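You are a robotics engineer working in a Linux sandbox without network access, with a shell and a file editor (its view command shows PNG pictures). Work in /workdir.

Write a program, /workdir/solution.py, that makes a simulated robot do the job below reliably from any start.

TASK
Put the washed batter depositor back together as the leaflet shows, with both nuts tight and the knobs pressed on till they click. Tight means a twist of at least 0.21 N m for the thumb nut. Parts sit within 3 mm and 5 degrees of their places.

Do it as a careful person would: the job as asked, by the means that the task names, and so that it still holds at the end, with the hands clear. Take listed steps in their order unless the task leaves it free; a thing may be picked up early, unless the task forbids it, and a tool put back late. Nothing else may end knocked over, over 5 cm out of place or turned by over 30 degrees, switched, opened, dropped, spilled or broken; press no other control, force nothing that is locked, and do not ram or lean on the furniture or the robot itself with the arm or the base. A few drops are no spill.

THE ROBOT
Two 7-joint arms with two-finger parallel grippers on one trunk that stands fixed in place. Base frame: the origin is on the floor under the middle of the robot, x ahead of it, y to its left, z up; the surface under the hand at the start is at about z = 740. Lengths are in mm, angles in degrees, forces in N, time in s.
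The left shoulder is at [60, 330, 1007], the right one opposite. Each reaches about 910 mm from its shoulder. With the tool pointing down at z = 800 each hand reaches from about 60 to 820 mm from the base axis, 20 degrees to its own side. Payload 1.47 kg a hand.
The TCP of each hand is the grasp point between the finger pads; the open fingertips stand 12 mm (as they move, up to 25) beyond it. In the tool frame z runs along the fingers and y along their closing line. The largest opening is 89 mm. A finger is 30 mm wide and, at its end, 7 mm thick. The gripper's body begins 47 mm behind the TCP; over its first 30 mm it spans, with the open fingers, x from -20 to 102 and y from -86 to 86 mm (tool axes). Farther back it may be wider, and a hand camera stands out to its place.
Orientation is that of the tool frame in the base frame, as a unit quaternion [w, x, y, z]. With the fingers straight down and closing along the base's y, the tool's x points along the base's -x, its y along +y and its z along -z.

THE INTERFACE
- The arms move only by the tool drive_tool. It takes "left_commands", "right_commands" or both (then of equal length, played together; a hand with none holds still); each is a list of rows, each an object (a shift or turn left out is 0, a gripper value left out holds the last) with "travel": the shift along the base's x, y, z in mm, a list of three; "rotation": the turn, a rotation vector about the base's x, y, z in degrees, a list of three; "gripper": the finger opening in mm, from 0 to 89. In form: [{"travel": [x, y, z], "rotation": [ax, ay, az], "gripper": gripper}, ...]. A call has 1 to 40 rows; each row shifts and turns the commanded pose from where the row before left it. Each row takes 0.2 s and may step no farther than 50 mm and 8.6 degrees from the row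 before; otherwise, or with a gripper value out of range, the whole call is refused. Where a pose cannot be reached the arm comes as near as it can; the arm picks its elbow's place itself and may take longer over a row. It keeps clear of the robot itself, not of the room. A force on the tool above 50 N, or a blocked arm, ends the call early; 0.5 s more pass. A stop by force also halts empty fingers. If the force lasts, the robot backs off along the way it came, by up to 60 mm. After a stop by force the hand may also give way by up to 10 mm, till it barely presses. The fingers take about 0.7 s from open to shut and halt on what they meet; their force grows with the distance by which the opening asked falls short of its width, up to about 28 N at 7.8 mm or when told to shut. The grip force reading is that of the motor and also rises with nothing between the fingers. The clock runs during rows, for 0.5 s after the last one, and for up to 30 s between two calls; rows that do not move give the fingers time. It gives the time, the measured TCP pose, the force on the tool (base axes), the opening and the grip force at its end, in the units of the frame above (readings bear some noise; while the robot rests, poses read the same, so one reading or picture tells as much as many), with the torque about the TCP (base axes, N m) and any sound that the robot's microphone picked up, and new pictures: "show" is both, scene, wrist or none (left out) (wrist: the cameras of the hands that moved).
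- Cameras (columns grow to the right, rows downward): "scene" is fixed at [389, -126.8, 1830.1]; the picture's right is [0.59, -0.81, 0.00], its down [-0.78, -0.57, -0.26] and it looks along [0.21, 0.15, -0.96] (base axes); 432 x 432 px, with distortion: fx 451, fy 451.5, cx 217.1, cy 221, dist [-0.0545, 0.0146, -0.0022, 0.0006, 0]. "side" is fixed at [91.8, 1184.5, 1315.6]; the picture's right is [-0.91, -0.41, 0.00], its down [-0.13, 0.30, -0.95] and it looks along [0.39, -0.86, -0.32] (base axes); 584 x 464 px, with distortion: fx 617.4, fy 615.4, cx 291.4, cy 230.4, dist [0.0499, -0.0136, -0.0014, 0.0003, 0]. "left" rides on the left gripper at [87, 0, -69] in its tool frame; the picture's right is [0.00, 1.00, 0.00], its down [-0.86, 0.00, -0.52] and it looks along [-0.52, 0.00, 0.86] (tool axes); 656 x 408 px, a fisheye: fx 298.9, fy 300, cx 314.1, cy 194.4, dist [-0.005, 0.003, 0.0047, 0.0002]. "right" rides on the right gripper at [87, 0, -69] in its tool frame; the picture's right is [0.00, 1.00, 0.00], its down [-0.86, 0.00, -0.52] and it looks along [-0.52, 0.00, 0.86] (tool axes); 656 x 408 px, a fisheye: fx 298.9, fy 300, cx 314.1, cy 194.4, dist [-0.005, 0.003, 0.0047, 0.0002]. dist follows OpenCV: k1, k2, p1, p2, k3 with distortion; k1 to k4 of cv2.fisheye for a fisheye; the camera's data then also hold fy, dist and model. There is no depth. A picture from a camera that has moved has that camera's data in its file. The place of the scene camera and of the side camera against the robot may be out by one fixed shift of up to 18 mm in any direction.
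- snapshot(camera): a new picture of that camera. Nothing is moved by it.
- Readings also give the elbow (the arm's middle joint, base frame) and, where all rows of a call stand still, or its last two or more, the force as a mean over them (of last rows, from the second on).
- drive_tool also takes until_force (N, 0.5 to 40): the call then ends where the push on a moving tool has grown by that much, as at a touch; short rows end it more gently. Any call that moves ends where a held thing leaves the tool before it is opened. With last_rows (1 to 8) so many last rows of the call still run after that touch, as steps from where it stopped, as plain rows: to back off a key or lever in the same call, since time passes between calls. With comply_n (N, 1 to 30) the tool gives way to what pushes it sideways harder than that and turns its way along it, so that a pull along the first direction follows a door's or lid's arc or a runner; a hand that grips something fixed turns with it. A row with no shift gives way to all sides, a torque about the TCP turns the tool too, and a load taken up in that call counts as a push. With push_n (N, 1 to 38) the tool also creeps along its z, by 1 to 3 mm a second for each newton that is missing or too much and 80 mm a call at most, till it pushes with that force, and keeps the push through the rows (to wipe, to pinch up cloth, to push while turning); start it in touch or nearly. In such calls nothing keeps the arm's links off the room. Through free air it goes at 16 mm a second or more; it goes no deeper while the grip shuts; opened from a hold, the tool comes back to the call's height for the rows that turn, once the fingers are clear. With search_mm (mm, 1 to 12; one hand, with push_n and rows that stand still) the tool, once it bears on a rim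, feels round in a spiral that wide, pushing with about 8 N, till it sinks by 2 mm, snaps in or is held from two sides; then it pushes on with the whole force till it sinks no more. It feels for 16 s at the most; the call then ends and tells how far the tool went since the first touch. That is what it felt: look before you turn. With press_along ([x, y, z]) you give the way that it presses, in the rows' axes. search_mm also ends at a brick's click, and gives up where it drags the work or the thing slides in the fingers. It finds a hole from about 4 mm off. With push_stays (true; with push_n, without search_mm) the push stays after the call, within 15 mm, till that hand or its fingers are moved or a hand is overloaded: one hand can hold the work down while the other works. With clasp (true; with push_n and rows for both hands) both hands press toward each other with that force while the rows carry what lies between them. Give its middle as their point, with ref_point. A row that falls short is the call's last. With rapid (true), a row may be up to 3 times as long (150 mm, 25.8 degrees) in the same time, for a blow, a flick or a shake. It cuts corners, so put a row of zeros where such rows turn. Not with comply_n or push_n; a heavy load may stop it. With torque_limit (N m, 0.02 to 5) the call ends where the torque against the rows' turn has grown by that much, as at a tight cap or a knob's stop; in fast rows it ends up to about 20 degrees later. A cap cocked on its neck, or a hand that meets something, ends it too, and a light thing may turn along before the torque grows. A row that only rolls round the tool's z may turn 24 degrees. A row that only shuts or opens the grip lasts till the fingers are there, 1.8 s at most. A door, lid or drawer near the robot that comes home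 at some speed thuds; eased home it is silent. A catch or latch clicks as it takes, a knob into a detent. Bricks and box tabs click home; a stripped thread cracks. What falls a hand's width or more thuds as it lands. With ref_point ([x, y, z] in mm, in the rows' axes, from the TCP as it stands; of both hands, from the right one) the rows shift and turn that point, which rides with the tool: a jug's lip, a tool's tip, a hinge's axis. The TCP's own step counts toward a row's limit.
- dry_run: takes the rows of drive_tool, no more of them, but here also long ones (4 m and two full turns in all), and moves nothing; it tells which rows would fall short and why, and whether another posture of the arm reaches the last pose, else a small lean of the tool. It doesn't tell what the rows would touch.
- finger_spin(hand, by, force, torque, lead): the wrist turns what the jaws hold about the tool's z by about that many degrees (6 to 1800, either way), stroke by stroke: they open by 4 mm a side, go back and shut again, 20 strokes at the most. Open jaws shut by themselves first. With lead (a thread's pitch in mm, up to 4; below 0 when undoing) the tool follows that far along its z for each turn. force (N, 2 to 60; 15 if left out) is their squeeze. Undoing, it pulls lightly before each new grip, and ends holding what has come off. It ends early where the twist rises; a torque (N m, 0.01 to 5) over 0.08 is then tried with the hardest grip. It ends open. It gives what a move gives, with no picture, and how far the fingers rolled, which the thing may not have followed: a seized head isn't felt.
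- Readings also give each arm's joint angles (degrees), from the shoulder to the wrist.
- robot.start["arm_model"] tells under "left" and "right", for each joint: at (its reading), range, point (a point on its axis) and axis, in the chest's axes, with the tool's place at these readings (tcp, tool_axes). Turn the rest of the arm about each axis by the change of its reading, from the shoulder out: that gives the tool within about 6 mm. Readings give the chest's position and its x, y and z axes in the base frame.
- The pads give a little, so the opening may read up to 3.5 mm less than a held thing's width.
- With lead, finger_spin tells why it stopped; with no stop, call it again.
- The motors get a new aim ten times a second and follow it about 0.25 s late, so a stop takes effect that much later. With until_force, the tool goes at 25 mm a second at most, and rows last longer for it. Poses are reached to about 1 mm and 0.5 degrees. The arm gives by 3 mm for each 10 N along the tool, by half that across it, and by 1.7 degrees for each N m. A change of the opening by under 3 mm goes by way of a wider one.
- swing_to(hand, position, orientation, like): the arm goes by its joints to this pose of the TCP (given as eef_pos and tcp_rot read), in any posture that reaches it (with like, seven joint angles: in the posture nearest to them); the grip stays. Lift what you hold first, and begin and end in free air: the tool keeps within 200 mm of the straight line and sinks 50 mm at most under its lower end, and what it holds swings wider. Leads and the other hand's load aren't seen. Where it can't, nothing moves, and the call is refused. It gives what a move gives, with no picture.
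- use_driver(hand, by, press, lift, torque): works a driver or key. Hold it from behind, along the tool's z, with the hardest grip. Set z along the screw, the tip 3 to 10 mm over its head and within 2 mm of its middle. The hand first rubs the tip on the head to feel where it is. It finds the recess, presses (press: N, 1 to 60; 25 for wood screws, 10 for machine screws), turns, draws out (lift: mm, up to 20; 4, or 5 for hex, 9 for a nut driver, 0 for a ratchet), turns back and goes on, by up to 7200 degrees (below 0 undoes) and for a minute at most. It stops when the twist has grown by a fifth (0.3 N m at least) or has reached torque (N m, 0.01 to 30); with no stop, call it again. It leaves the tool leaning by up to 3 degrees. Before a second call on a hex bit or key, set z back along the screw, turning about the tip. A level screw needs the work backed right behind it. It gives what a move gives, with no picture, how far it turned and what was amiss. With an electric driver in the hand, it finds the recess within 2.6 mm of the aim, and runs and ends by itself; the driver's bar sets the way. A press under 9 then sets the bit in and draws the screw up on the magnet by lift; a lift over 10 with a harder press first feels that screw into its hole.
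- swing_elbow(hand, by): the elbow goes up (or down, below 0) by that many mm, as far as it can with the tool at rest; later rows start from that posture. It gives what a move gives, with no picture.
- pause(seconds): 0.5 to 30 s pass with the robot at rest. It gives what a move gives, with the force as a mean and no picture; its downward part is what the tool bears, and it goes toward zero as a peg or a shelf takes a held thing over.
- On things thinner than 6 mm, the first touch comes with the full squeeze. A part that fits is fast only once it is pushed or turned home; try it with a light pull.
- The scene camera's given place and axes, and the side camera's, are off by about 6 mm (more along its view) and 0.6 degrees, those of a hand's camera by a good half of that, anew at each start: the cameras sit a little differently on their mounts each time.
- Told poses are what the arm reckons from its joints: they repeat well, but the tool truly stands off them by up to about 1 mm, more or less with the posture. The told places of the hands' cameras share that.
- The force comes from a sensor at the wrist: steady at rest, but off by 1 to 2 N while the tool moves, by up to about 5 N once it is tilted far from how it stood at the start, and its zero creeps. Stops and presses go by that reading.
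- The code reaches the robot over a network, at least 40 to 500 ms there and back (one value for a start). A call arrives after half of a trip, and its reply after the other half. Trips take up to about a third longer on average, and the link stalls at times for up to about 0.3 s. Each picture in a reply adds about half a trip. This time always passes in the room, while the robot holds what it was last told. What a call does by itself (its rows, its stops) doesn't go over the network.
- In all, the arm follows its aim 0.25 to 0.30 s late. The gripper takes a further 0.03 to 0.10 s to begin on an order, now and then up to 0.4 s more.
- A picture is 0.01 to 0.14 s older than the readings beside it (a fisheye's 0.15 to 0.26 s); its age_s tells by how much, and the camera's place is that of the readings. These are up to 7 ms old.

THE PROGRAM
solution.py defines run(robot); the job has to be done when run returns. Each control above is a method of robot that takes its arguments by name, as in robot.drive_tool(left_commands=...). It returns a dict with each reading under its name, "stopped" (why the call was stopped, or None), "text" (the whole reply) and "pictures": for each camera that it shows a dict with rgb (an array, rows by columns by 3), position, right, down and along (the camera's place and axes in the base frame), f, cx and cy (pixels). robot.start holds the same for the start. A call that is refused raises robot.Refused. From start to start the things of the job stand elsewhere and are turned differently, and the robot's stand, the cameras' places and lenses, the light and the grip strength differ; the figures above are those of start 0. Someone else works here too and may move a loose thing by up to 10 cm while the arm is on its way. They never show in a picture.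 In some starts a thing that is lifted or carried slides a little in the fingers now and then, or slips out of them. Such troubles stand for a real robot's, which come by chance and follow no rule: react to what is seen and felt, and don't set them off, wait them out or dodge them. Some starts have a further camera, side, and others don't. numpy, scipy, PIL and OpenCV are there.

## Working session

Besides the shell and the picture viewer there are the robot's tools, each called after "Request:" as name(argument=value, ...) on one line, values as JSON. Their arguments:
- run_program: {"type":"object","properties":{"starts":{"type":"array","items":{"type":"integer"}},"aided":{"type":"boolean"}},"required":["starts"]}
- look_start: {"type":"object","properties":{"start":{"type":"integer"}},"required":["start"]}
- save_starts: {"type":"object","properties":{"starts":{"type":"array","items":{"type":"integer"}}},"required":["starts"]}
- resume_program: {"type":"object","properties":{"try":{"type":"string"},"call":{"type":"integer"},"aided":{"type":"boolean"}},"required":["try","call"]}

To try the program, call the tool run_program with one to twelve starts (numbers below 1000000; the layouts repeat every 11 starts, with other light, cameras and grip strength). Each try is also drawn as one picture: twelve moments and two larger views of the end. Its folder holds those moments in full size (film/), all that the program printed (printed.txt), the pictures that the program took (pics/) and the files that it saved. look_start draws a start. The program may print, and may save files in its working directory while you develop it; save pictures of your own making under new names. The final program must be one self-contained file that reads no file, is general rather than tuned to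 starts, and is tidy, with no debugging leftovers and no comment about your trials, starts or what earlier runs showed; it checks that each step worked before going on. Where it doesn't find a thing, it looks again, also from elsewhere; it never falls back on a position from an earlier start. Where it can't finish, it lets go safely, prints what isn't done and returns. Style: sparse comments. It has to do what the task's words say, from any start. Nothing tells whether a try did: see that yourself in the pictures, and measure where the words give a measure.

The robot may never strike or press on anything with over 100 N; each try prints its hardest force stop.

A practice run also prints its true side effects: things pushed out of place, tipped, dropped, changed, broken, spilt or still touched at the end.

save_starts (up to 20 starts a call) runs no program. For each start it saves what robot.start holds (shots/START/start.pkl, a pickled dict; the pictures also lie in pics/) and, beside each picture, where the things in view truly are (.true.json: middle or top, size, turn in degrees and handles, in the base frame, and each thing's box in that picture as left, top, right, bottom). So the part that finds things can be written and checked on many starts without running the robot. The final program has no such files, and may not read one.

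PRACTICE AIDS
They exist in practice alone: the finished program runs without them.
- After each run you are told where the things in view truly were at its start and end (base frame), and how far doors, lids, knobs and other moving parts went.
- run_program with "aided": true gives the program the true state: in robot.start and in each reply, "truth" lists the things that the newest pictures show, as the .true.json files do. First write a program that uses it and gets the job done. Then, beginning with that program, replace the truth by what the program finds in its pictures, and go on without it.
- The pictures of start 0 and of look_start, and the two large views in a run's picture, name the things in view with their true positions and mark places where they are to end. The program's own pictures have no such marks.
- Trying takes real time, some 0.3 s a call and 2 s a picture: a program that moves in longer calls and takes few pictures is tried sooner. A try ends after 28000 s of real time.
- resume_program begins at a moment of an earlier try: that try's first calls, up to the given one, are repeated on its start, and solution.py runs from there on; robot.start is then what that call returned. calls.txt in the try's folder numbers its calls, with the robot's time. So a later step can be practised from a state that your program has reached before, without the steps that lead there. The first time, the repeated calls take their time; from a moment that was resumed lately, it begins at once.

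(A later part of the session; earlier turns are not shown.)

```bash
cd /workdir && cat src/g_job.py src/z_run.py
```

```text
# ---------------------------------------------------------------- the job

NUT_TORQUE = 0.3


def squared(part, tool):
    """A part's pose in the tool frame once the pads have centred and squared it."""
    H = np.linalg.inv(tool) @ part.T
    grip, axis = apply(H, UP * part.spec.grip) * [1, 0, 1], unit(H[:3, 2] * [1, 0, 1])
    x = np.array([0, np.sign(H[1, 0]), 0.0]) if part.kind in FLAT else np.cross([0, -1.0, 0], axis)
    return pose(grip - axis * part.spec.grip, np.column_stack([x, np.cross(axis, x), axis]))


def apart(shape, A, B):
    return np.linalg.norm(apply(A, shape.all_points) - apply(B, shape.all_points), axis=1).max()


def in_hand(part, view, held, sideways):
    """Measures a held part's pose in the tool frame. Gives it and the share of its edges that agree."""
    y = view.tool[:3, 1]
    moves = np.array([np.r_[UP, 0, 0, 0], np.r_[0, 0, 0, y], np.r_[sideways * np.cross(y, UP), 0, 0, 0], np.r_[0.3 * y, 0, 0, 0]])
    shape = ALL_ROUND.get(part.kind, part.shape.face) if part.fallen else part.shape.face
    T, match = fit(shape, view.tool @ held, [view], moves, (3.5, 2, 1, 0.5), stiff=1.0)
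    return np.linalg.inv(view.tool) @ T, match


class Job(Robot):
    # ---- choosing

    def choose(self, parts, slots, avoid=None, wanted=lambda plan: True):
        """The cheapest plan that can be carried out for one of the parts, or None."""
        maps = {part: self.room.heights(part) for part in parts}
        options = [plan for part in parts for plan in plans(maps[part], self.arms, part, slots)]

        def rank(plan):
            return plan.cost + 0.8 * leftover(options, plan, slots) - 2 * (plan.part.at[0] > self.room.frame[0, 3])

        for plan in sorted(filter(wanted, options), key=rank)[:30]:
            heights = maps[plan.part]
            if plan.slot is None:
                plan = plan._replace(place=self.parking(plan.arm, plan.part, plan.grip, heights, slots, avoid), avoid=avoid)
            if plan.place is None:
                continue
            arm, start, goal = plan.arm, raised(plan.pick, 30), raised(plan.place, plan.part.spec.entry + 18)
            poses = route(arm, heights, start, goal, self.outline(plan.grip.width, plan.part, np.linalg.inv(plan.grip.tool)), True)
            if poses and arm.can(arm.sweep([arm.tool, raised(plan.pick, LIFT), plan.pick], 60) + poses[::2] + [plan.place]):
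                log('plan', plan.part.kind, plan.part.at, round(lean_of(plan.part.T)), arm.side, plan.cost, np.array(tool_angles(plan.pick)), plan.opening, plan.slot, np.array(tool_angles(plan.place)), plan.grip.lean, plan.place[:2, 3] if plan.slot is None else '')
                return plan
        return None

    def parking(self, arm, part, grip, heights, slots=(), avoid=None):
        """A tool pose that sets a part down on the mat, in reach of an arm that also reaches the slots."""
        def reached(other, at):
            return strain(other, pose(at) @ BEARINGS @ pose(turn=tool_axes(0, 0)), LIFT).min() < 1.5

        def free(T):
            return heights[under(apply(T, part.shape.all_points), 12)].max() < TABLE + 1

        space, level = Space(heights), arm.frame[2, 3]
        takers = [a for a in self.arms if any(reached(a, seat_of(a, part.kind, s)[:3, 3]) for s in slots)] or self.arms
        for spot in self.free_spots((520, 0), heights):
            useless = not part.fallen and np.linalg.norm((spot - part.at)[:2]) < 30
            if useless or avoid is not None and np.linalg.norm((spot - avoid)[:2]) < 130:
                continue
            T = pose(spot) @ part.shape.resting(level, grip.lean)
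            if free(T) and any(reached(a, spot + UP * level) for a in takers):
                cost, place = placing(space, arm, part.kind, grip, T, False)
                if cost < 4 and free(place @ np.linalg.inv(grip.tool)):
                    return place
        return None

    def make_room(self, part):
        """A plan that moves a neighbour away from a part that can't be taken, or None."""
        def ease(gone):
            heights = self.room.heights(part, [p for p in self.room.parts if p not in gone])
            return min([plan.cost for plan in plans(heights, self.arms, part, part.spec.slots)], default=999)

        near = [p for p in self.room.loose() if p is not part and (p.kind not in FLAT or p.relays) and p.misses < 4]
        near = sorted((p for p in near if part.distance(p) < 110 + part.shape.radius + p.shape.radius), key=part.distance)
        now = ease([])
        for gone in [[p] for p in near] + [near]:
            if gone and ease(gone) < now - 2:
                plan = self.choose(gone, (), part.at)
                if plan:
                    return plan
        return None

    def way_to(self, parts, slots):
        """A plan for one of the parts; failing that after a closer look, one that makes room for it."""
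        plan = self.choose(parts, slots)
        for part in parts:
            if plan is None:
                views = [view for side in (-45, 45) for view in self.look_down(part.at + [0, side, 0])]
                self.room.notice(views, zone_round(part.at, 160))
                for same in filter(part.clashes, self.room.loose(part.kind)):
                    plan = plan or self.choose([same], slots) or self.make_room(same)
                    same.misses += 2 * (plan is None)
        return plan

    def walled_in(self):
        """A plan that brings forward a part that the growing depositor would make hard to take, or None."""
        order = list(SPECS)
        for part in self.room.loose():
            x, y, _ = apply(np.linalg.inv(self.room.frame), part.at)
            if part.kind in FLAT + ('nozzle',) or part.misses or part.relays or x < -130 or abs(y) > 240:
                continue
            before = order[:order.index(part.kind)]
            then = [Part(k, seat_of(self.arms[0], k, s), slot=s) for k in before for s in SPECS[k].slots]
            then += [Part(part.kind, seat_of(self.arms[0], part.kind, s), slot=s) for s in part.spec.slots[1:]]
            then += [p for p in self.room.loose() if p.kind not in before]
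            later = min([plan.cost for plan in plans(self.room.heights(part, then), self.arms, part, part.spec.slots)], default=99)
            plan = self.way_to([part], ()) if later > 40 else self.choose([part], ()) if later > 11 else None
            if plan and plan.cost < later - 3:
                log('  walled in', later)
                return plan
        return None

    # ---- taking

    def sight(self, arm, part, views):
        """Measures a loose part's pose. Gives it and the share of its edges that agree."""
        shape, T = part.form, part.T
        views = [self.room.suited(view, part.kind) if part.fallen else view for view in views]
        lowest = part.points[:, 2].min() - arm.frame[2, 3]
        for level in (0, REST_TOP):
            if abs(lowest - level) < 2.5:
                T = raised(T, level - lowest)
        T, match = fit(shape, T, views, part.moves, (6, 3, 1.5, 0.7))
        across = unit(np.cross(UP + [0.01, 0, 0], T[:3, 2]))
        turns = np.eye(3) if part.kind in FLAT else [across, np.cross(across, T[:3, 2])]
        moves = np.vstack([np.eye(6)[:3], np.hstack([np.zeros_like(turns), turns])])
        free, better = fit(shape, T, views, moves, (5, 3, 1.5, 0.7), stiff=0.3)
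        log('  sight', len(views), T[:3, 3], match, 'free', free[:3, 3], lean_of(free), better)
        if len(views) > 1 and better > match + (0.03 if part.fallen else 0.2):
            return free, better
        return T, max(match, better - 0.1)

    def approach(self, plan):
        """Looks at the part from above. Gives the view and the part as it is now known."""
        arm, part = plan.arm, plan.part
        self.travel(arm, raised(plan.pick, LIFT), plan.opening)
        view = self.look(arm)
        self.room.notice([view], zone_round(part.at, 160))
        same = [p for p in self.room.loose(part.kind) if p.clashes(part)]
        if same:
            T, match = self.sight(arm, same[0], [view])
            if match > 0.45:
                same[0].T, same[0].score = T, 1 + match
                return view, same[0]
            same[0].misses, same[0].score = same[0].misses + 1 + (match < 0.3), 1.0
        raise Trouble('it is not where it was')

    def take(self, plan, slots):
        arm = plan.arm
        first, part = self.approach(plan)
        part.misses += 1
        plan = self.choose(self.room.loose(part.kind) if slots else [part], slots, plan.avoid, lambda p: (p.arm, p.part) == (arm, part))
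        if plan is None:
            raise Trouble('there is no room for the fingers')
        tips = apply(plan.pick, block((-15, 15), [0], [fingertip(plan.opening)]))[:, 2].min()
        hover = part.points[:, 2].max() + 12 - tips
        self.travel(arm, raised(plan.pick, LIFT if apart(part.shape, plan.pick, raised(arm.tool, -LIFT)) > 10 else hover), plan.opening)
        arm.glide(raised(plan.pick, hover))
        pick, second = plan.pick, arm.look()
        if part.kind in FASTENERS and part.kind in self.room.toppled:
            T, match = part.examine([second, first])
            if match > 0.4 and abs(lean_of(T) - lean_of(part.T)) > 60:
                part.T, part.score = T, 2.0
                raise Trouble('it lies another way up')
        part.tried += (pick,)
        T, match = self.sight(arm, part, [first, second])
        if match > 0.45 and fit(part.form, T, [second], reaches=(1,))[1] > 0.35:
            moved = T @ np.linalg.inv(part.T)
            pick = moved @ pick if part.fallen or part.kind in FLAT else pose(apply(moved, part.at) - part.at) @ pick
            part.T = T
        elif part.gone(second) or not Space(self.room.heights(part)).blind(pick[None], part.at)[0]:
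            raise Trouble('it has moved')
        arm.settle(raised(pick, hover), 0.7)
        if arm.shift(-UP * (hover - 3.5), 5, until_force=5):
            raise Trouble('the fingers met something')
        if part.kind == 'ring':
            arm.shift(-UP * 12, 1.2, until_force=2.5)
        else:
            arm.settle(pick, 0.7)
        arm.grip(0 if plan.grip.askew and part.fallen else plan.grip.width - (3 if part.kind == 'ring' else 12 if part.fallen else 9))
        log('  grip', part.kind, arm.width, arm.reading('grasp_force'), (arm.tool - pick)[:3, 3])
        if not arm.opening + 1.3 < arm.width < plan.grip.width + 2.5:
            raise Trouble('the grip missed')
        view = arm.look()
        held = np.linalg.inv(view.tool) @ part.T if plan.grip.askew else squared(part, view.tool)
        seen, match = in_hand(part, view, held, 1.0)
        log('  in hand', apply(seen, part.shape.middle) - apply(held, part.shape.middle), turn_of(seen[:3, :3] @ held[:3, :3].T)[1], match)
        self.load = Load(part, plan.grip, seen if match > 0.6 and apart(part.shape, seen, held) > 3 else held, seen, arm.width)
        self.room.vacate(part)
        for slot in slots:
            if part.kind in FASTENERS and not part.fallen and np.linalg.norm((seat_of(arm, part.kind, slot) - part.T)[:2, 3]) < 4:
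                return plan._replace(slot=slot, place=None)
        if arm.rise(30, 8, until_force=15):
            raise Trouble('it is stuck')
        part.misses, part.tried = part.misses - 1, ()
        return plan

    def check_load(self, arm):
        """Makes sure that the part is still held, and follows it if it has slid in the fingers."""
        part, _, held, before, width = self.load
        view = arm.look()
        if arm.width < arm.opening + 1:
            raise Trouble('it slipped from the fingers')
        narrow, down = arm.width < width - 5, -view.tool[2, :3]
        slides = [(by, *in_hand(part, view, pose(down * by) @ before, 0.3)) for by in np.arange(0, 17, 4) + 16 * narrow]
        _, seen, match = max(slides, key=lambda slide: slide[2] - 0.006 * slide[0])
        log('  in hand', apply(seen, part.shape.middle) - apply(before, part.shape.middle), turn_of(seen[:3, :3] @ before[:3, :3].T)[1], match)
        if narrow or match > 0.48 and apart(part.shape, seen, before) > 2.5:
            log('  SLID')
            self.load = self.load._replace(held=seen @ np.linalg.inv(before) @ held, seen=seen, width=arm.width)
        if narrow:
            arm.grip(arm.width - 9)
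            raise Trouble('it has slid too far')

    # ---- setting down and fitting

    def release(self, arm, T, slot):
        part = self.load.part
        self.load, part.T, part.slot, part.score = None, T, slot, 1.3
        arm.grip(max(arm.width, part.spec.width) + 7)
        arm.rise(45)

    def set_down(self, arm, place):
        part = self.load.part
        self.travel(arm, raised(place, 30))
        self.check_load(arm)
        gap = apply(arm.tool @ self.load.held, part.shape.all_points)[:, 2].min() - arm.frame[2, 3]
        if not arm.shift(-UP * max(gap - 7, 0), 4, until_force=4):
            arm.shift(-UP * 22, 1.3, until_force=3)
        T = arm.tool @ self.load.held
        if lean_of(T) < 25:
            T = pose((*T[:2, 3], arm.frame[2, 3]), spin(UP * yaw_of(T)))
        part.relays += 1
        self.release(arm, T, None)
        self.room.notice([self.look(arm)], zone_round(part.at, 120))

    def lower(self, arm, goal, force=6.0):
        """Lowers the load to its place, feeling for it if need be. Tells whether it got there."""
        arm.shift(-UP * max((arm.tool - goal)[2, 3] + 6, 2), 1.5, until_force=force)
        log('  lowered', (arm.tool - goal)[:3, 3], arm.reading('wrist_force'))
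        if (arm.tool - goal)[2, 3] > 2.5:
            arm.drive([{}], push_n=10, search_mm=4, press_along=[0, 0, -1])
            log('  searched', (arm.tool - goal)[:3, 3], arm.reading('wrist_force'))
        return (arm.tool - goal)[2, 3] < 2.5

    def drop_in(self, arm, goal):
        """The ring is let go at the rim of the nozzle's cup, where the fingers can't follow."""
        arm.shift(-UP * 10, 1.2, until_force=3)
        log('  lowered', (arm.tool - goal)[:3, 3], arm.reading('wrist_force'))
        return True

    def press_on(self, arm, goal):
        arm.clicked = False
        arm.shift(-UP * ((arm.tool - goal)[2, 3] + 7), 1.5, until_force=6)
        log('  lowered', (arm.tool - goal)[:3, 3], arm.reading('wrist_force'))
        if not arm.clicked and (arm.tool - goal)[2, 3] > 8:
            arm.drive([{}], push_n=10, search_mm=4, press_along=[0, 0, -1])
        for force in (12, 20):
            if not arm.clicked and (arm.tool - goal)[2, 3] < 8:
                arm.shift(-UP * 15, 1.0, until_force=force)
                log('  pressed', (arm.tool - goal)[:3, 3], arm.reading('wrist_force'))
        return arm.clicked or (arm.tool - goal)[2, 3] < 1

    def screw_on(self, arm, goal):
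        """Starts the thread with a half turn, tries it with a pull, and spins the nut down till it is tight."""
        if not self.lower(arm, raised(goal, 8), 4):
            return False
        rows = int(np.clip((arm.limits[6, 1] - 20 - arm.reading('joint angles')[6]) / 15, 1, 12))
        arm.drive([dict(rotation=[0, 0, -15])] * rows, push_n=4, press_along=[0, 0, -1], torque_limit=0.3)
        low = arm.tool[2, 3]
        log('  turned', (arm.tool - goal)[:3, 3], arm.reading('torque'))
        arm.shift(UP * 7, 0.7, until_force=7)
        log('  pulled', (arm.tool - goal)[:3, 3], arm.reading('wrist_force'))
        if arm.tool[2, 3] > low + 2.5:
            return False
        arm.drive([{}], push_n=1, press_along=[0, 0, -1])
        for _ in range(7):
            self.last = self.robot.finger_spin(hand=arm.side, by=1800, lead=1.25, torque=NUT_TORQUE)
            log('  spun', (arm.tool - goal)[:3, 3], self.last['stopped'])
            if self.last['stopped']:
                break
        if 'torque' not in (self.last['stopped'] or ''):
            raise Trouble('the nut did not tighten')
        return True

    def fit_in(self, plan):
        """Brings the load to its slot and makes it fast. A plan with no place has it on the slot already."""
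        arm, part = plan.arm, plan.part
        seat, planned = seat_of(arm, part.kind, plan.slot), (arm.tool if plan.place is None else plan.place) @ self.load.held
        if part.kind in FLAT:
            seat = seat if seat[:3, 0] @ planned[:3, 0] > 0 else seat @ HALF_TURN
        else:
            seat = pose(seat[:3, 3], spin(UP * yaw_of(planned)))
        way = {'ring': self.drop_in, 'nut': self.screw_on, 'knob': self.press_on}.get(part.kind, self.lower)
        for attempt in range(3):
            if attempt or plan.place is not None:
                self.travel(arm, raised(seat @ np.linalg.inv(self.load.held), part.spec.entry + 18))
                self.check_load(arm)
                start = raised(seat @ np.linalg.inv(self.load.held), part.spec.entry + 4)
                arm.glide(start)
                arm.settle(start)
            goal = seat @ np.linalg.inv(self.load.held)
            if way(arm, goal):
                self.release(arm, seat, plan.slot)
                return self.confirm(part, [arm.look()])
            if arm.rise(part.spec.entry + 18 - (arm.tool - goal)[2, 3], 4, until_force=25):
                raise Trouble('it is stuck')
        raise Trouble('it does not go into its place')

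    def confirm(self, part, views, within=2.5):
        """Looks whether a part sits at its seat, and takes it off the list if it does not."""
        def home(views):
            T = self.room.in_slot(part.kind, part.T, views) if views else None
            return T is not None and abs((T - part.T)[2, 3]) < within

        if not home(views) and not home(self.look_down(part.at)):
            self.room.parts.remove(part)
            self.room.toppled.add(part.kind)
            raise Trouble('it does not sit in its place')

    def review(self):
        """The barrels stand loose till the plate is on, so they are looked at again after a mishap among them."""
        barrels = [p for p in self.room.parts if p.kind == 'barrel' and p.slot is not None]
        views = self.look_down(self.room.frame[:3, 3]) if barrels else []
        for part in barrels:
            self.confirm(part, views, 4.5)
        self.shaken = False

    # ---- the whole

    def let_go(self):
        """Gets the hand free and empty. Gives the part that it has lost, if it has lost one."""
        arm, load = self.busy, self.load
        self.last = self.robot.pause(seconds=2)
        if load and arm.opening + 1 < arm.width < load.grip.width + 2.5:
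            arm.rise(25, 6, until_force=20)
            place = self.parking(arm, load.part, load.grip, self.room.heights(load.part))
            if place is not None:
                return self.set_down(arm, place)
            arm.shift(-UP * 200, 5, until_force=4)
        if load:
            self.load = None
            self.room.parts.remove(load.part)
            self.room.toppled.add(load.part.kind)
        if arm.width < 80:
            arm.grip(arm.width + 8)
        arm.rise(np.clip(TABLE + 160 - arm.tool[2, 3], 10, 90), until_force=15)
        return load and load.part

    def recover(self, kind):
        """Frees the hand after trouble, and looks at what is there now."""
        arm, where = self.busy, self.busy.tool[:3, 3]
        self.shaken |= np.linalg.norm((where - self.room.frame[:3, 3])[:2]) < 300 and bool(self.room.open_slots('plate'))
        lost = self.let_go()
        self.room.notice([self.look(arm)], zone_round(arm.tool[:3, 3], 200))
        self.seek(lost.kind if lost else kind, where)

    def advance(self, kind):
        """Does the next thing toward fitting a part of this kind."""
        room, slots = self.room, self.room.open_slots(kind)
        atop = [p for p in room.loose('plate') if p.points[:, 2].max() > TABLE + SHELF and p.misses < 4]
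        if self.shaken and room.open_slots('plate') and not atop:
            return self.review()
        if all(p.misses > 1 for p in room.loose(kind)):
            self.seek(kind, room.frame[:3, 3] + [120, 0, 0])
            if room.open_slots(kind) != slots:
                return
        plan = self.way_to(atop, ()) if atop else self.walled_in() if len(slots) == len(SPECS[kind].slots) else None
        plan = plan or self.way_to(room.loose(kind), slots)
        if plan is None:
            raise Trouble('it was not found, or there is no way to take it')
        plan = self.take(plan, slots if plan.part.kind == kind and not atop else ())
        if plan.slot is None:
            self.set_down(plan.arm, plan.place)
        else:
            self.fit_in(plan)

    def assemble(self):
        for kind in SPECS:
            if self.room.missing(kind):
                self.seek(kind, self.room.frame[:3, 3] + [120, 0, 0])
        tries = dict.fromkeys(SPECS, 0)
        while kind := next((kind for kind in SPECS if self.room.open_slots(kind)), None):
            tries[kind] += 1
            if tries[kind] > 14 + 4 * len(SPECS[kind].slots):
                raise Trouble(f'a {kind} could not be fitted')
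            checkpoint(self, kind)
            try:
                self.advance(kind)
            except Trouble as trouble:
                log('TROUBLE', trouble)
                self.persist(lambda: self.recover(kind))

    def persist(self, action):
        """Tries something with the busy arm till it goes through without trouble, three times at most."""
        for _ in range(3 if self.busy else 0):
            try:
                return action()
            except Trouble as trouble:
                log('TROUBLE again', trouble)
                continue

    def withdraw(self):
        if self.load or self.busy.tool[2, 3] < TABLE + 150:
            self.let_go()
        self.park()

    def left_undone(self):
        counts = {kind: len(self.room.open_slots(kind) if self.room else spec.slots) for kind, spec in SPECS.items()}
        return ', '.join(f'{count} x {kind}' for kind, count in counts.items() if count)


def run(robot):
    job = Job(robot)
    try:
        job.survey()
        job.assemble()
        print('The depositor is put together.')
    except Trouble as trouble:
        print(f'Not finished, as {trouble}. Not fitted: {job.left_undone()}.')
    job.persist(job.withdraw)
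```

```bash
cd /workdir && cat src/c_arm.py src/e_plan.py
```

```text
# ---------------------------------------------------------------- moving

REACH = 645.5
STRAIGHT = 24.0  # the elbow's reading with the arm stretched out
REST_JOINTS = (0, -10, 0, 110, 0, 85, 0)


class Arm:
    """One arm: its kinematics, its moves and its camera."""

    def __init__(self, job, side):
        self.job, self.robot, self.side = job, job.robot, side
        self.sign = 1 if side == 'left' else -1
        model, chest = job.robot.start['arm_model'][side], np.array(job.robot.start['chest position'])
        self.zero, self.limits = np.array(model['at']), np.array(model['range'])
        self.pivots, self.axes = np.array(model['point']) + chest, unit(np.array(model['axis']))
        self.home = pose(np.array(model['tcp']) + chest, np.array(model['tool_axes']).T)
        self.shoulder = self.pivots[0]
        self.rest = pose((480, self.sign * 330, 1060), tool_axes(0, 0))
        self.fix, self.frame, self.opening, self.parked, self.clicked = np.eye(4), None, 89.0, False, False
        self.elbow_limit = self.sign * self.reading('elbow')[1]

    def reading(self, name):
        return np.array(self.job.last[f'{self.side}_{name}'], float)

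    @property
    def other(self):
        return self.job.arms[self.sign < 0]

    @property
    def tool(self):
        return pose(self.reading('eef_pos'), Rotation.from_quat(np.roll(self.reading('tcp_rot'), -1)).as_matrix())

    @property
    def width(self):
        return float(self.reading('width'))

    def forward(self, joints):
        T, pivots, axes = np.eye(4), [], []
        for pivot, axis, R in zip(self.pivots, self.axes, spin(self.axes * (joints - self.zero)[:, None])):
            pivots.append(apply(T, pivot))
            axes.append(T[:3, :3] @ axis)
            T = T @ pose(pivot - R @ pivot, R)
        return T @ self.home, np.array(pivots), np.array(axes)

    def solve(self, joints, goal, swivel=0.0):
        """The joints nearest to these for a pose, the elbow swung by swivel, and the joints' places."""
        for i in range(5):
            T, pivots, axes = self.forward(joints)
            miss = np.r_[(goal - T)[:3, 3] / 1000, np.radians(turn_of(goal[:3, :3] @ T[:3, :3].T))]
            if i and np.linalg.norm(miss) < 5e-4:
                return joints, pivots
            J = np.vstack([np.cross(axes, (T[:3, 3] - pivots) / 1000).T, axes.T])
            joints = joints + np.degrees(J.T @ np.linalg.solve(J @ J.T + 1e-5 * np.eye(6), miss))
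            if swivel and not i:
                null = np.linalg.svd(J)[2][-1]
                moved = self.swivel(self.forward(joints + null)[1]) - self.swivel(self.forward(joints)[1])
                joints = joints + null * np.clip(swivel / moved, -12, 12)
        return None, None

    def swivel(self, pivots):
        """How far the elbow is swung from its highest place toward the robot's middle."""
        line, elbow = unit(pivots[5] - pivots[0]), pivots[3] - pivots[0]
        up = unit(UP - line[2] * line)
        return -self.sign * np.degrees(np.arctan2(elbow @ np.cross(up, line), elbow @ up))

    def reaches(self, tools):
        """For an array of tool poses: the wrist's distance, its bearing and the places of wrist and elbow."""
        z = tools[..., :3, 2]
        flange = tools[..., :3, 3] - 247 * z - self.shoulder
        wrist = flange - 76 * unit(flange - (flange * z).sum(-1, keepdims=True) * z)
        far, line = np.linalg.norm(wrist, axis=-1), unit(wrist)
        along = np.clip((far ** 2 + 298 ** 2 - 351 ** 2) / (2 * far), -298, 298)[..., None]
        elbow = line * along + unit(UP - line[..., 2:] * line) * np.sqrt(298 ** 2 - along ** 2)
        return far, np.degrees(np.arctan2(flange[..., 1], flange[..., 0])), wrist + self.shoulder, elbow + self.shoulder

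    def drawn_in(self, T):
        """The pose, moved toward the shoulder if it is out of reach."""
        beyond = self.reaches(T)[0] - REACH
        return pose(unit((self.shoulder - T[:3, 3]) * [1, 1, 0]) * 1.1 * beyond) @ T if beyond > 0 else T

    def sweep(self, keys, step=40.0):
        """Tool poses, one for each row, from the first key through the others."""
        poses, roll = [], self.sign * self.reading('joint angles')[6]
        for a, b in zip(keys, keys[1:]):
            ends = []
            for T, guess in ((a, roll), (b, 0.0)):
                psi, tilt = tool_angles(T)
                near = self.reaches(T)[1] + guess
                ends.append(np.r_[T[:3, 3], near + wrap(psi - near), tilt, turn_of(tool_axes(psi, tilt).T @ T[:3, :3])])
            change, roll = ends[1] - ends[0], ends[1][3] - self.reaches(b)[1]
            size = max(np.linalg.norm(change[:3]) / step, (np.hypot(*change[3:5]) + np.linalg.norm(change[5:])) / 8)
            pace = np.minimum(1, np.minimum(np.arange(int(size) + 2), np.arange(int(size) + 2)[::-1]) + 0.5)
            for u in np.cumsum(pace) / pace.sum():
                x = ends[0] + change * u
                poses.append(self.drawn_in(pose(x[:3], tool_axes(x[3], x[4]) @ spin(x[5:]))))
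            poses.append(poses[-1])
        return poses

    def can(self, poses):
        """Whether the joints allow these poses one after the other, with the elbow kept up."""
        joints = self.reading('joint angles')
        pivots = self.forward(joints)[1]
        for T in poses:
            joints, pivots = self.solve(joints, T, np.clip(10 - self.swivel(pivots), -8, 8) * (abs(joints[1]) > 22))
            if joints is None or self.strained(joints):
                return False
        return True

    def drive(self, rows, **options):
        self.parked = False
        try:
            self.job.last = self.robot.drive_tool(**{self.side + '_commands': rows}, **options)
        except self.robot.Refused as refusal:
            raise Trouble(f'a move was refused: {refusal}')
        self.clicked |= any(word in self.job.last['text'] for word in ('snap', 'click'))
        if self.job.load and 'left the tool' in (self.job.last['stopped'] or ''):
            raise Trouble('it slipped from the fingers')
        return self.job.last['stopped']

    def run(self, poses, **options):
        """Plays poses as rows from where the tool stands. Tells why it stopped early, if it did."""
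        chain = [self.tool] + list(poses)
        rows = [dict(travel=(b - a)[:3, 3].tolist(), rotation=turn_of(b[:3, :3] @ a[:3, :3].T).tolist())
                for a, b in zip(chain, chain[1:])]
        for i in range(0, len(rows), 40):
            if self.drive(rows[i:i + 40], **options):
                return self.job.last['stopped']

    def shift(self, by, step=25.0, **options):
        n = int(np.ceil(np.linalg.norm(by) / step + 1e-6))
        for i in range(0, n, 40):
            if self.drive([dict(travel=(np.array(by) / n).tolist())] * min(40, n - i), **options):
                return self.job.last['stopped']

    def rise(self, by, step=15.0, **options):
        poses = [self.drawn_in(raised(self.tool, h)) for h in np.linspace(0, by, 2 + int(abs(by) / step))[1:]]
        return self.run(poses[:max(self.playable(self.reading('joint angles'), poses), 1)], **options)

    def settle(self, goal, within=0.3):
        """Nudges the tool till it reads as the goal."""
        force = self.reading('wrist_force')
        for i in range(9):
            T, slack = self.tool, within + 0.06 * i
            shift, turn = (goal - T)[:3, 3], turn_of(goal[:3, :3] @ T[:3, :3].T)
            if np.linalg.norm(shift * [1, 1, 0.4]) < slack and np.linalg.norm(turn) < 0.7 * slack:
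                return
            if np.linalg.norm(shift) > 15 or np.linalg.norm(turn) > 5:
                raise Trouble('the arm fell short')
            stopped = self.drive([dict(travel=shift.tolist(), rotation=turn.tolist()), {}])
            if stopped or np.linalg.norm(self.reading('wrist_force') - force) > 8:
                raise Trouble('the hand met something')

    def grip(self, opening):
        self.opening = float(np.clip(opening, 0, 89))
        self.drive([dict(gripper=self.opening)])

    def look(self):
        self.drive([{}, {}], show='wrist')
        return View(self.job.last['pictures'][self.side], self.width, self.fix)

    def swing_to(self, joints):
        """Takes the posture nearest to these joints, with the tool ending where it stands. Tells whether it could."""
        try:
            self.job.last = self.robot.swing_to(hand=self.side, position=self.reading('eef_pos').tolist(),
                                                orientation=self.reading('tcp_rot').tolist(), like=list(map(float, joints)))
        except self.robot.Refused:
            return False
        return True

    def strained(self, joints):
        return (abs(joints - self.limits.mean(1)) > np.ptp(self.limits, axis=1) / 2 - 3).any()

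    def wound(self, joints, T):
        """How far the shoulder is turned from the wrist's bearing. Turned far, it throws the elbow sideways."""
        return joints[0] + self.sign * self.reaches(T)[1]

    def playable(self, joints, poses, grace=np.inf):
        """How many of the poses can be taken in turn before the elbow goes too far out or, after some grace, astray."""
        limit = max(self.elbow_limit + 6, self.sign * self.forward(joints)[1][3, 1] + 1)
        for n, T in enumerate(poses):
            joints, pivots = self.solve(joints, T)
            if joints is None or self.strained(joints) or self.sign * pivots[3, 1] > limit:
                return n
            if n >= grace and (not -30 < self.swivel(pivots) < 50 or abs(self.wound(joints, T)) > 65):
                return n
        return len(poses)

    def discomfort(self, joints):
        T, pivots, _ = self.forward(joints)
        return (abs(self.swivel(pivots) - 10) / 20 + max(abs(self.wound(joints, T)) - 25, 0) / 20
                + max(self.sign * pivots[3, 1] - self.elbow_limit + 8, 0) / 10 + 3 * (joints[3] < STRAIGHT))

    def postures(self):
        """Joints that leave the tool where it is, with the elbow in various places."""
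        now = self.reading('joint angles')
        goal = self.forward(now)[0]
        seeds, wound = [now], self.wound(now, goal)
        if abs(wound) > 60:
            seeds.append(np.r_[now[0] - wound, now[1] * np.cos(np.radians(wound)), wrap(now[2] + wound), now[3:]])
        if now[3] < STRAIGHT + 8:
            seeds.append(np.r_[now[:2], 0, STRAIGHT + 18, wrap(now[4] + now[2]), now[5:]])
        for seed in seeds:
            for swivel in (-6, 6):
                joints = seed
                for _ in range(8):
                    joints = self.solve(joints, goal, swivel)[0]
                    if joints is None or self.strained(joints):
                        break
                    yield joints

    def repose(self, ahead):
        """Swings, clear of things, to the posture that best suits the poses ahead. Tells whether it did."""
        def cost(joints):
            n = self.playable(joints, ahead[:16], 2)
            return self.discomfort(joints) + 3 * (1 - n / len(ahead[:16])) + 3 * (n == 0)

        now, clear = self.reading('joint angles'), self.job.clearance(self)
        best, least = None, cost(now) - 0.15
        for joints in sorted(self.postures(), key=self.discomfort):
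            tools, pivots, _ = map(np.array, zip(*map(self.forward, np.linspace(now, joints, 9))))
            stray, out = np.linalg.norm((tools - tools[0])[:, :3, 3], axis=1).max(), self.sign * pivots[:, 3, 1]
            if self.discomfort(joints) + stray / 40 < least and out.max() < max(self.elbow_limit + 12, out[0] + 1):
                price = cost(joints) + stray / 40
                if price < least and (stray < 1.5 or stray < (25 if self.job.load else 120) and clear(tools)):
                    best, least = joints, price
        return best is not None and self.swing_to(best)

    def follow(self, poses, grace=2):
        """Plays poses as rows, and stops on the way to change the posture where the elbow would stray."""
        swings = 0
        while len(poses):
            n = self.playable(self.reading('joint angles'), poses, grace)
            if n and self.run(poses[:n]):
                raise Trouble(self.job.last['stopped'])
            poses, swings = poses[n:], 0 if n else swings + 1
            if len(poses) and (swings > 6 or not self.repose(poses) and swings):
                raise Trouble('the arm cannot go that way')

    def glide(self, goal, step=40.0):
        if np.abs(self.tool - goal).max() > 1.5 or np.abs(self.tool - goal)[:3, :3].max() > 0.03:
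            self.follow(self.sweep([self.tool, goal], step), np.inf)


# ---------------------------------------------------------------- planning

# tool: its pose in the part's frame; lean: that of the part when it is set down; price: of setting it down;
# askew: whether the pads meet the part anyhow
Grip = namedtuple('Grip', 'width tool lean price askew', defaults=(False,))
Plan = namedtuple('Plan', 'cost arm part grip pick opening place slot avoid', defaults=(None, None, None))
BEARINGS = np.array([pose(turn=spin(UP * a)) for a in np.arange(-180.0, 180.0, 7.5)])
HALF_TURN = BEARINGS[0]
LIFT = 95.0


def hand_points(opening, step=3.5):
    fingers, body = gripper_boxes(opening)
    return (np.vstack([skin(box, step if i % 4 < 2 else 2 * step) for i, box in enumerate(fingers)]),
            np.vstack([skin(box, 3.2 * step) for box in body]))


def sunk(heights, tools, points):
    """For each tool pose, how deep the points lie under the tops of things."""
    world = points @ tools[:, :3, :3].transpose(0, 2, 1) + tools[:, None, :3, 3]
    return (heights[cell_of(world)] - world[..., 2]).max(1)


def grown(heights, by):
    return cv2.dilate(heights, disc(2 * by / CELL))


def strain(arm, tools, rise):
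    """Rates tool poses, and the same poses higher up, for the arm's reach and the room for its elbow."""
    cost, psi = np.zeros(len(tools)), np.degrees(np.arctan2(tools[:, 0, 1], -tools[:, 1, 1]))
    for T in (tools, raised(tools, rise)):
        far, bearing, wrist, elbow = arm.reaches(T)
        roll = abs(wrap(psi - bearing))
        bend = np.degrees(np.arccos((unit(wrist - elbow) * T[:, :3, 2]).sum(1)))
        cost += np.maximum(far - 615, 0) / 25 + np.maximum(far - 636, 0) / 4 + np.maximum(345 - far, 0) / 35
        cost += np.maximum(roll - 110, 0) / 50 + np.maximum(30 - bend, 0) / 20
        cost[(far > REACH) | (far < 290) | (roll > 152)] = np.inf
        cost[np.maximum(arm.sign * elbow[:, 1], arm.sign * wrist[:, 1]) > arm.elbow_limit + 25] = np.inf
        for point in (T[:, :3, 3], wrist):
            cost[np.linalg.norm((point - arm.other.rest[:3, 3])[:, :2], axis=1) < 240] = np.inf
    return cost


class Space:
    """Rates tool poses for how crowded the hand would be and how hard the arm would find them."""

    def __init__(self, heights, margin=0.0):
        heights = heights + np.float32(margin * (heights > TABLE + 1))
        self.maps = [grown(heights, by) for by in (0, 2, 4, 8, 14)]
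        self.wide = cv2.dilate(heights, np.ones((51, 51), np.uint8))

    def rate(self, arm, tools, opening, rise):
        cost = strain(arm, tools, rise)
        _, _, wrist, elbow = arm.reaches(tools)
        for point in (wrist, 0.7 * wrist + 0.3 * elbow):
            cost[self.wide[cell_of(point)] > point[:, 2] - 65] = np.inf
        fingers, body = hand_points(opening) if np.isfinite(cost).any() else (None, None)
        for points, lower, prices in ((fingers, 0, (100, 6, 2, 0.6, 0.2)), (body, 5, (100, 100, 20, 3, 0.6))):
            close = np.nonzero(cost < 100)[0]
            for heights, price in list(zip(self.maps, prices))[::-1]:
                close = close[sunk(heights, tools[close], points) > -lower] if len(close) else close
                cost[close] += price
        return cost

    def blind(self, tools, target):
        """Whether something stands between the camera and the target as the hand comes down."""
        eyes = (raised(tools, 30) @ CAMERA_MOUNT)[:, :3, 3]
        line = target + (eyes[:, None] - target) * np.linspace(0.15, 0.9, 16)[:, None]
        return (self.maps[2][cell_of(line)] > line[..., 2]).any(1)


def grips(part, level):
    """The grips worth trying on a part as it lies, each with its tool poses and a price for the tool's tilt."""
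    kind, spec, lean = part.kind, part.spec, lean_of(part.T)
    if not part.fallen:
        at = apply(part.T, UP * spec.grip)
        stances = part.T @ BEARINGS[[0, 24]] if kind in FLAT else pose(at - UP * spec.grip) @ BEARINGS
        astray, price = kind in FLAT and part.relays + part.misses > 0, 30 if kind in FLAT else 16 if kind == 'nozzle' else 7
        for tilt in range(-12, 43, 6):
            tool = hold(kind, spec.width, spec.grip, tilt, [(tilt, spec.grip - spec.floor), (tilt, 4 if astray else max(at[2] - level, 4))])
            for along in () if tool is None else np.arange(-3, 4) * part.shape.radius / 4.7 if astray else [0]:
                shifted = pose((0, along, 0)) @ tool
                yield Grip(spec.width, shifted, 0, price), stances @ shifted, abs(tilt) / 15 + (tilt < 0) + (along / 30) ** 2
        return
    width, height = FALLEN_GRIPS[kind]
    at, axis = apply(part.T, UP * height), part.T[:3, 2]
    if lean > 155:
        lies = [(180, pose(at + UP * height, spin([0, 180, 0])) @ BEARINGS)]
        targets = [(90, 20), (104, 23)]
    else:
        T = pose(part.T[:3, 3], spin(UP * np.degrees(np.arctan2(axis[1], axis[0]))) @ spin([0, lean, 0]))
        lies = [(lean, T[None]), (-lean, (T @ HALF_TURN)[None])]
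        targets = [(0, 16 if kind == 'nozzle' else 7), (lean, 26)] + [(9, 10), (17, 14)] * (kind != 'nozzle')
    body = hand_points(width, 8)[1]
    for before, stances in lies:
        for tilt in range(-30, 61, 6):
            for after, price in [(sign * a, price) for a, price in targets for sign in ((1, -1) if a else (1,))]:
                own, rest = tilt + before, part.shape.resting(0, after)
                then, room = wrap(own - after), apply(rest, UP * height)[2] - spec.floor * (kind == 'nozzle' and not after)
                tool = hold(kind, width, height, own, [(tilt, at[2] - level), (then, room)]) if -50 < then < 81 else None
                if tool is not None and apply(rest @ tool, body)[:, 2].min() > 7:
                    awkward = sum(max(t - 40, 0) / 12 + max(-t, 0) / 14 for t in (tilt, then))
                    yield Grip(width, tool, after, price), stances @ tool, awkward


def catches(part, level):
    """Grips from any side that merely get hold of a lying part, to bring it out of a tight spot."""
    lean, axis = lean_of(part.T), part.T[:3, 2]
    bearing = np.degrees(np.arctan2(axis[1], axis[0]))
    T = pose(part.T[:3, 3], spin(UP * bearing) @ spin([0, lean, 0]))
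    surface = apply(T, np.vstack([np.linspace(solid[:40], solid[-40:], 12).reshape(-1, 3) for solid in part.shape.bulk]))
    swept = np.vstack([surface - UP * by for by in (0, 10, 20, 30)])
    for height, depth in CATCHES[part.kind]:
        at = apply(T, UP * height)
        for turn in range(0, 360, 15) if depth > 0 else (90, 270):
            for tilt in range(-32, 57, 8):
                R, side = tool_axes(bearing + turn, tilt), -np.sign(tilt) * 7 * (depth > 0)
                tip = at + R @ [-side, 0, depth]
                tip[2] = max(tip[2], level + 1.5 + 15.3 * abs(R[2, 0]))
                local = (swept - tip) @ R
                across = local[(abs(local[:, 0]) < 17) & (local[:, 2] < 0.5), 1]
                if len(across) and np.ptp(across) < 78:
                    width, askew = np.ptp(across), abs(np.sin(np.radians(2 * turn)))
                    tool = pose(tip + R @ [0, (across.min() + across.max()) / 2, -fingertip(min(width, part.spec.width))], R)
                    yield Grip(width, np.linalg.inv(T) @ tool, lean, 22, True), tool[None], 6 * askew + abs(tilt) / 20


def edge_catches(part, level):
    """Grips on a flat part that leans on one of its long edges. The hand leans less, to keep off the mat."""
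    roll, side = np.degrees(np.arcsin(abs(part.T[2, 0]))), np.sign(part.T[2, 0])
    edge, less = pose((-side * part.spec.width / 2, 0, 0)), min(roll, 14)
    T = part.T @ edge @ pose(turn=spin([0, side * less, 0])) @ np.linalg.inv(edge)
    above = (part.T @ edge)[2, 3] - level
    flatter = copy(part)
    flatter.T = raised(T, 11 * np.sin(np.radians(roll - less)) - above * (above < 5))
    for grip, tools, awkward in grips(flatter, level):
        yield grip._replace(askew=True), tools, awkward + 3


def seat_of(arm, kind, slot):
    return arm.frame @ pose((0, slot, SPECS[kind].seat))


def placing(space, arm, kind, grip, T, fitting):
    """The cheapest tool pose that sets a part down as in the pose T, however turned."""
    spec, at = SPECS[kind], apply(T, SHAPES[kind].middle) * [1, 1, 0]
    tools = (T @ BEARINGS[[0, 24]] if kind in FLAT else pose(at) @ BEARINGS @ pose(-at) @ T) @ grip.tool
    low = raised(tools, spec.entry if fitting and kind == 'ring' else 0.5)
    cost = space.rate(arm, low, grip.width + 7, spec.entry + 4 if fitting else 30)
    if fitting and kind == 'nut':
        cost += abs(wrap(np.degrees(np.arctan2(tools[:, 0, 1], -tools[:, 1, 1])) - arm.reaches(tools)[1] - 100)) / 10
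    return cost.min(), tools[cost.argmin()]


def picks(space, arms, part, ways):
    """Plans, as yet without a place, for those of the grips that the hands have room for."""
    foot = part.points[:, 2].min()
    for arm in arms:
        for grip, tools, awkward in ways(part, foot if part.fallen and foot > TABLE + 5 else arm.frame[2, 3]):
            extra = 0.3 * np.linalg.norm(tools[:, :3, :3] - arm.tool[:3, :3], axis=(1, 2)) + 3 * space.blind(tools, part.at)
            for T in part.tried:
                extra += 6 * (np.linalg.norm(tools - T, axis=1) @ [30, 30, 30, 1] < 25)
            best = (np.inf,)
            for gap, price in ((11, 0.0), (6, 0.8)):
                if best[0] > 2:
                    cost = space.rate(arm, tools, grip.width + gap, LIFT) + extra + price
                    best = min(best, (cost.min(), grip.width + gap, cost.argmin()))
            if best[0] < 60:
                yield Plan(best[0] + awkward + 0.5 * arm.parked, arm, part, grip, tools[best[2]], best[1])


def plans(heights, arms, part, slots):
    """Ways to bring a part to one of the slots, or else to a free spot that is yet to be chosen."""
    taking, setting, out = Space(heights, 4), Space(heights), []
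    upright = next(grip for grip, _, awkward in grips(Part(part.kind, pose(UP * TABLE)), TABLE) if not awkward)
    later = min([placing(setting, arm, part.kind, upright, seat_of(arm, part.kind, slot), True)[0] for arm in arms for slot in slots] + [20 * len(slots)])
    options = list(picks(taking, arms, part, grips))
    if part.fallen and (part.misses > 1 or min([plan.cost + plan.grip.price for plan in options], default=99) > 30):
        options += picks(setting, arms, part, catches)
    if part.kind in FLAT and abs(part.T[2, 0]) > 0.1:
        options += picks(setting, arms, part, edge_catches)
    for plan in options:
        arm, grip, cost = plan.arm, plan.grip, plan.cost + 4 * part.misses + 5 * max(0, 1.3 - part.score)
        direct = not grip.lean and not grip.askew and (part.kind == 'nozzle' or not part.fallen)
        if direct and np.degrees(np.arccos(-grip.tool[2, 2])) < part.spec.tilt + 1:
            for slot in slots:
                price, place = placing(setting, arm, part.kind, grip, seat_of(arm, part.kind, slot), True)
                out.append(plan._replace(cost=cost + price, place=place, slot=slot))
        out.append(plan._replace(cost=cost + grip.price + later + 4 * part.relays))
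    return [plan for plan in out if plan.cost < 90 + 4 * (part.misses + part.relays)]


def leftover(options, chosen, slots):
    """What it would cost to bring the other parts to the slots that the chosen plan leaves."""
    parts, slots = list({plan.part for plan in options} - {chosen.part}), [s for s in slots if s != chosen.slot]
    costs = np.full((len(parts), len(slots)), 30.0)
    for plan in options:
        for i, slot in enumerate(slots):
            if plan.part in parts and plan.slot in (slot, None):
                costs[parts.index(plan.part), i] = min(costs[parts.index(plan.part), i], plan.cost)
    return costs[linear_sum_assignment(costs)].sum()


def detour(arm, heights, start, goal, points):
    """The corners of a way that keeps a load low and over bare mat as far as may be."""
    coarse = cv2.dilate(heights, np.ones((5, 5), np.uint8))[::5, ::5] - TABLE
    spread = np.vstack([points @ T[:3, :3].T for T in (start, goal)])
    radius, above = np.hypot(*spread[:, :2].T), spread[:, 2] - spread[:, 2].min()
    floor = np.max([cv2.dilate(coarse, disc((r + 40) / 5)) - above[radius >= r].min() for r in np.arange(0, radius.max(), 22)], 0)
    price = 1 + floor / 25 + 3 * (cv2.dilate(coarse, disc(9)) > 1)
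    ends, spots = np.array([start[:2, 3], goal[:2, 3]]), block(np.arange(420, 830, 30), np.arange(-600, 661, 30), [0])[:, :2]
    far = np.linalg.norm(spots - arm.shoulder[:2], axis=1)
    usable = (far > 380) & (far < np.linalg.norm(ends - arm.shoulder[:2], axis=1).max())
    usable &= np.linalg.norm(spots - arm.other.rest[:2, 3], axis=1) > 260
    usable &= np.linalg.norm(spots[:, None] - ends, axis=2).sum(1) < np.linalg.norm(ends[1] - ends[0]) + 300
    spots = np.vstack([ends, spots[usable]])
    legs = spots - spots[:, None]
    i, j = cell_of(spots[:, None, None] + legs[:, :, None] * np.linspace(0.02, 0.98, 25)[:, None])
    lengths = np.linalg.norm(legs, axis=2)
    cost = price[i // 5, j // 5].mean(2) * lengths + 40 * (lengths > 0)
    first, second = np.unravel_index((cost[0][:, None] + cost + cost[1]).argmin(), cost.shape)
    return spots[list(dict.fromkeys([0, first, second, 1]))]


def route(arm, heights, start, goal, points, low=False):
    """Rows from over the start to over the goal that keep the points, given in the tool frame, above everything.

    They run straight and level; or low, so that a load that slips does not fall far."""
    wide, close = grown(heights, 22), grown(heights, 6)
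    corners = detour(arm, heights, start, goal, points) if low else np.array([start[:2, 3], goal[:2, 3]])
    line, gone = arm.sweep([start, goal], 10), np.r_[0, np.cumsum(np.linalg.norm(np.diff(corners, axis=0), axis=1))]
    turns = [start] + [line[int(len(line) * part / (gone[-1] + 1))] for part in gone[1:-1]] + [goal]
    keys = [pose((*corner, TABLE), T[:3, :3]) for corner, T in zip(corners, turns)]
    flat = keys[:1] + arm.sweep(keys, 20)
    apart = abs(np.arange(len(flat))[:, None] - np.arange(len(flat)))
    need = np.zeros(len(flat))
    need[[0, -1]] = (start[2, 3] - TABLE, goal[2, 3] - TABLE) if low else min(start[2, 3], goal[2, 3]) - TABLE
    while need.max() < 480:
        need = (need - 18 * low * np.maximum(apart - 1, 0)).max(1)
        poses = np.array([arm.drawn_in(raised(T, by)) for T, by in zip(flat, need)])
        lack = sunk(wide, poses, points) + 18
        if lack.max() < 0:
            legs = np.array(arm.sweep([start, poses[0]], 20) + arm.sweep([poses[-1], goal], 20))
            if sunk(close, legs, points).max() <= max(sunk(close, np.array([start, goal]), points).max(), -5) + 2:
                return list(poses) if low else [poses[0]] + arm.sweep([poses[0], poses[-1]])
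            lack[[0, -1]] = 20
        need += np.clip(lack + 3, 0, 45)
    return None
```

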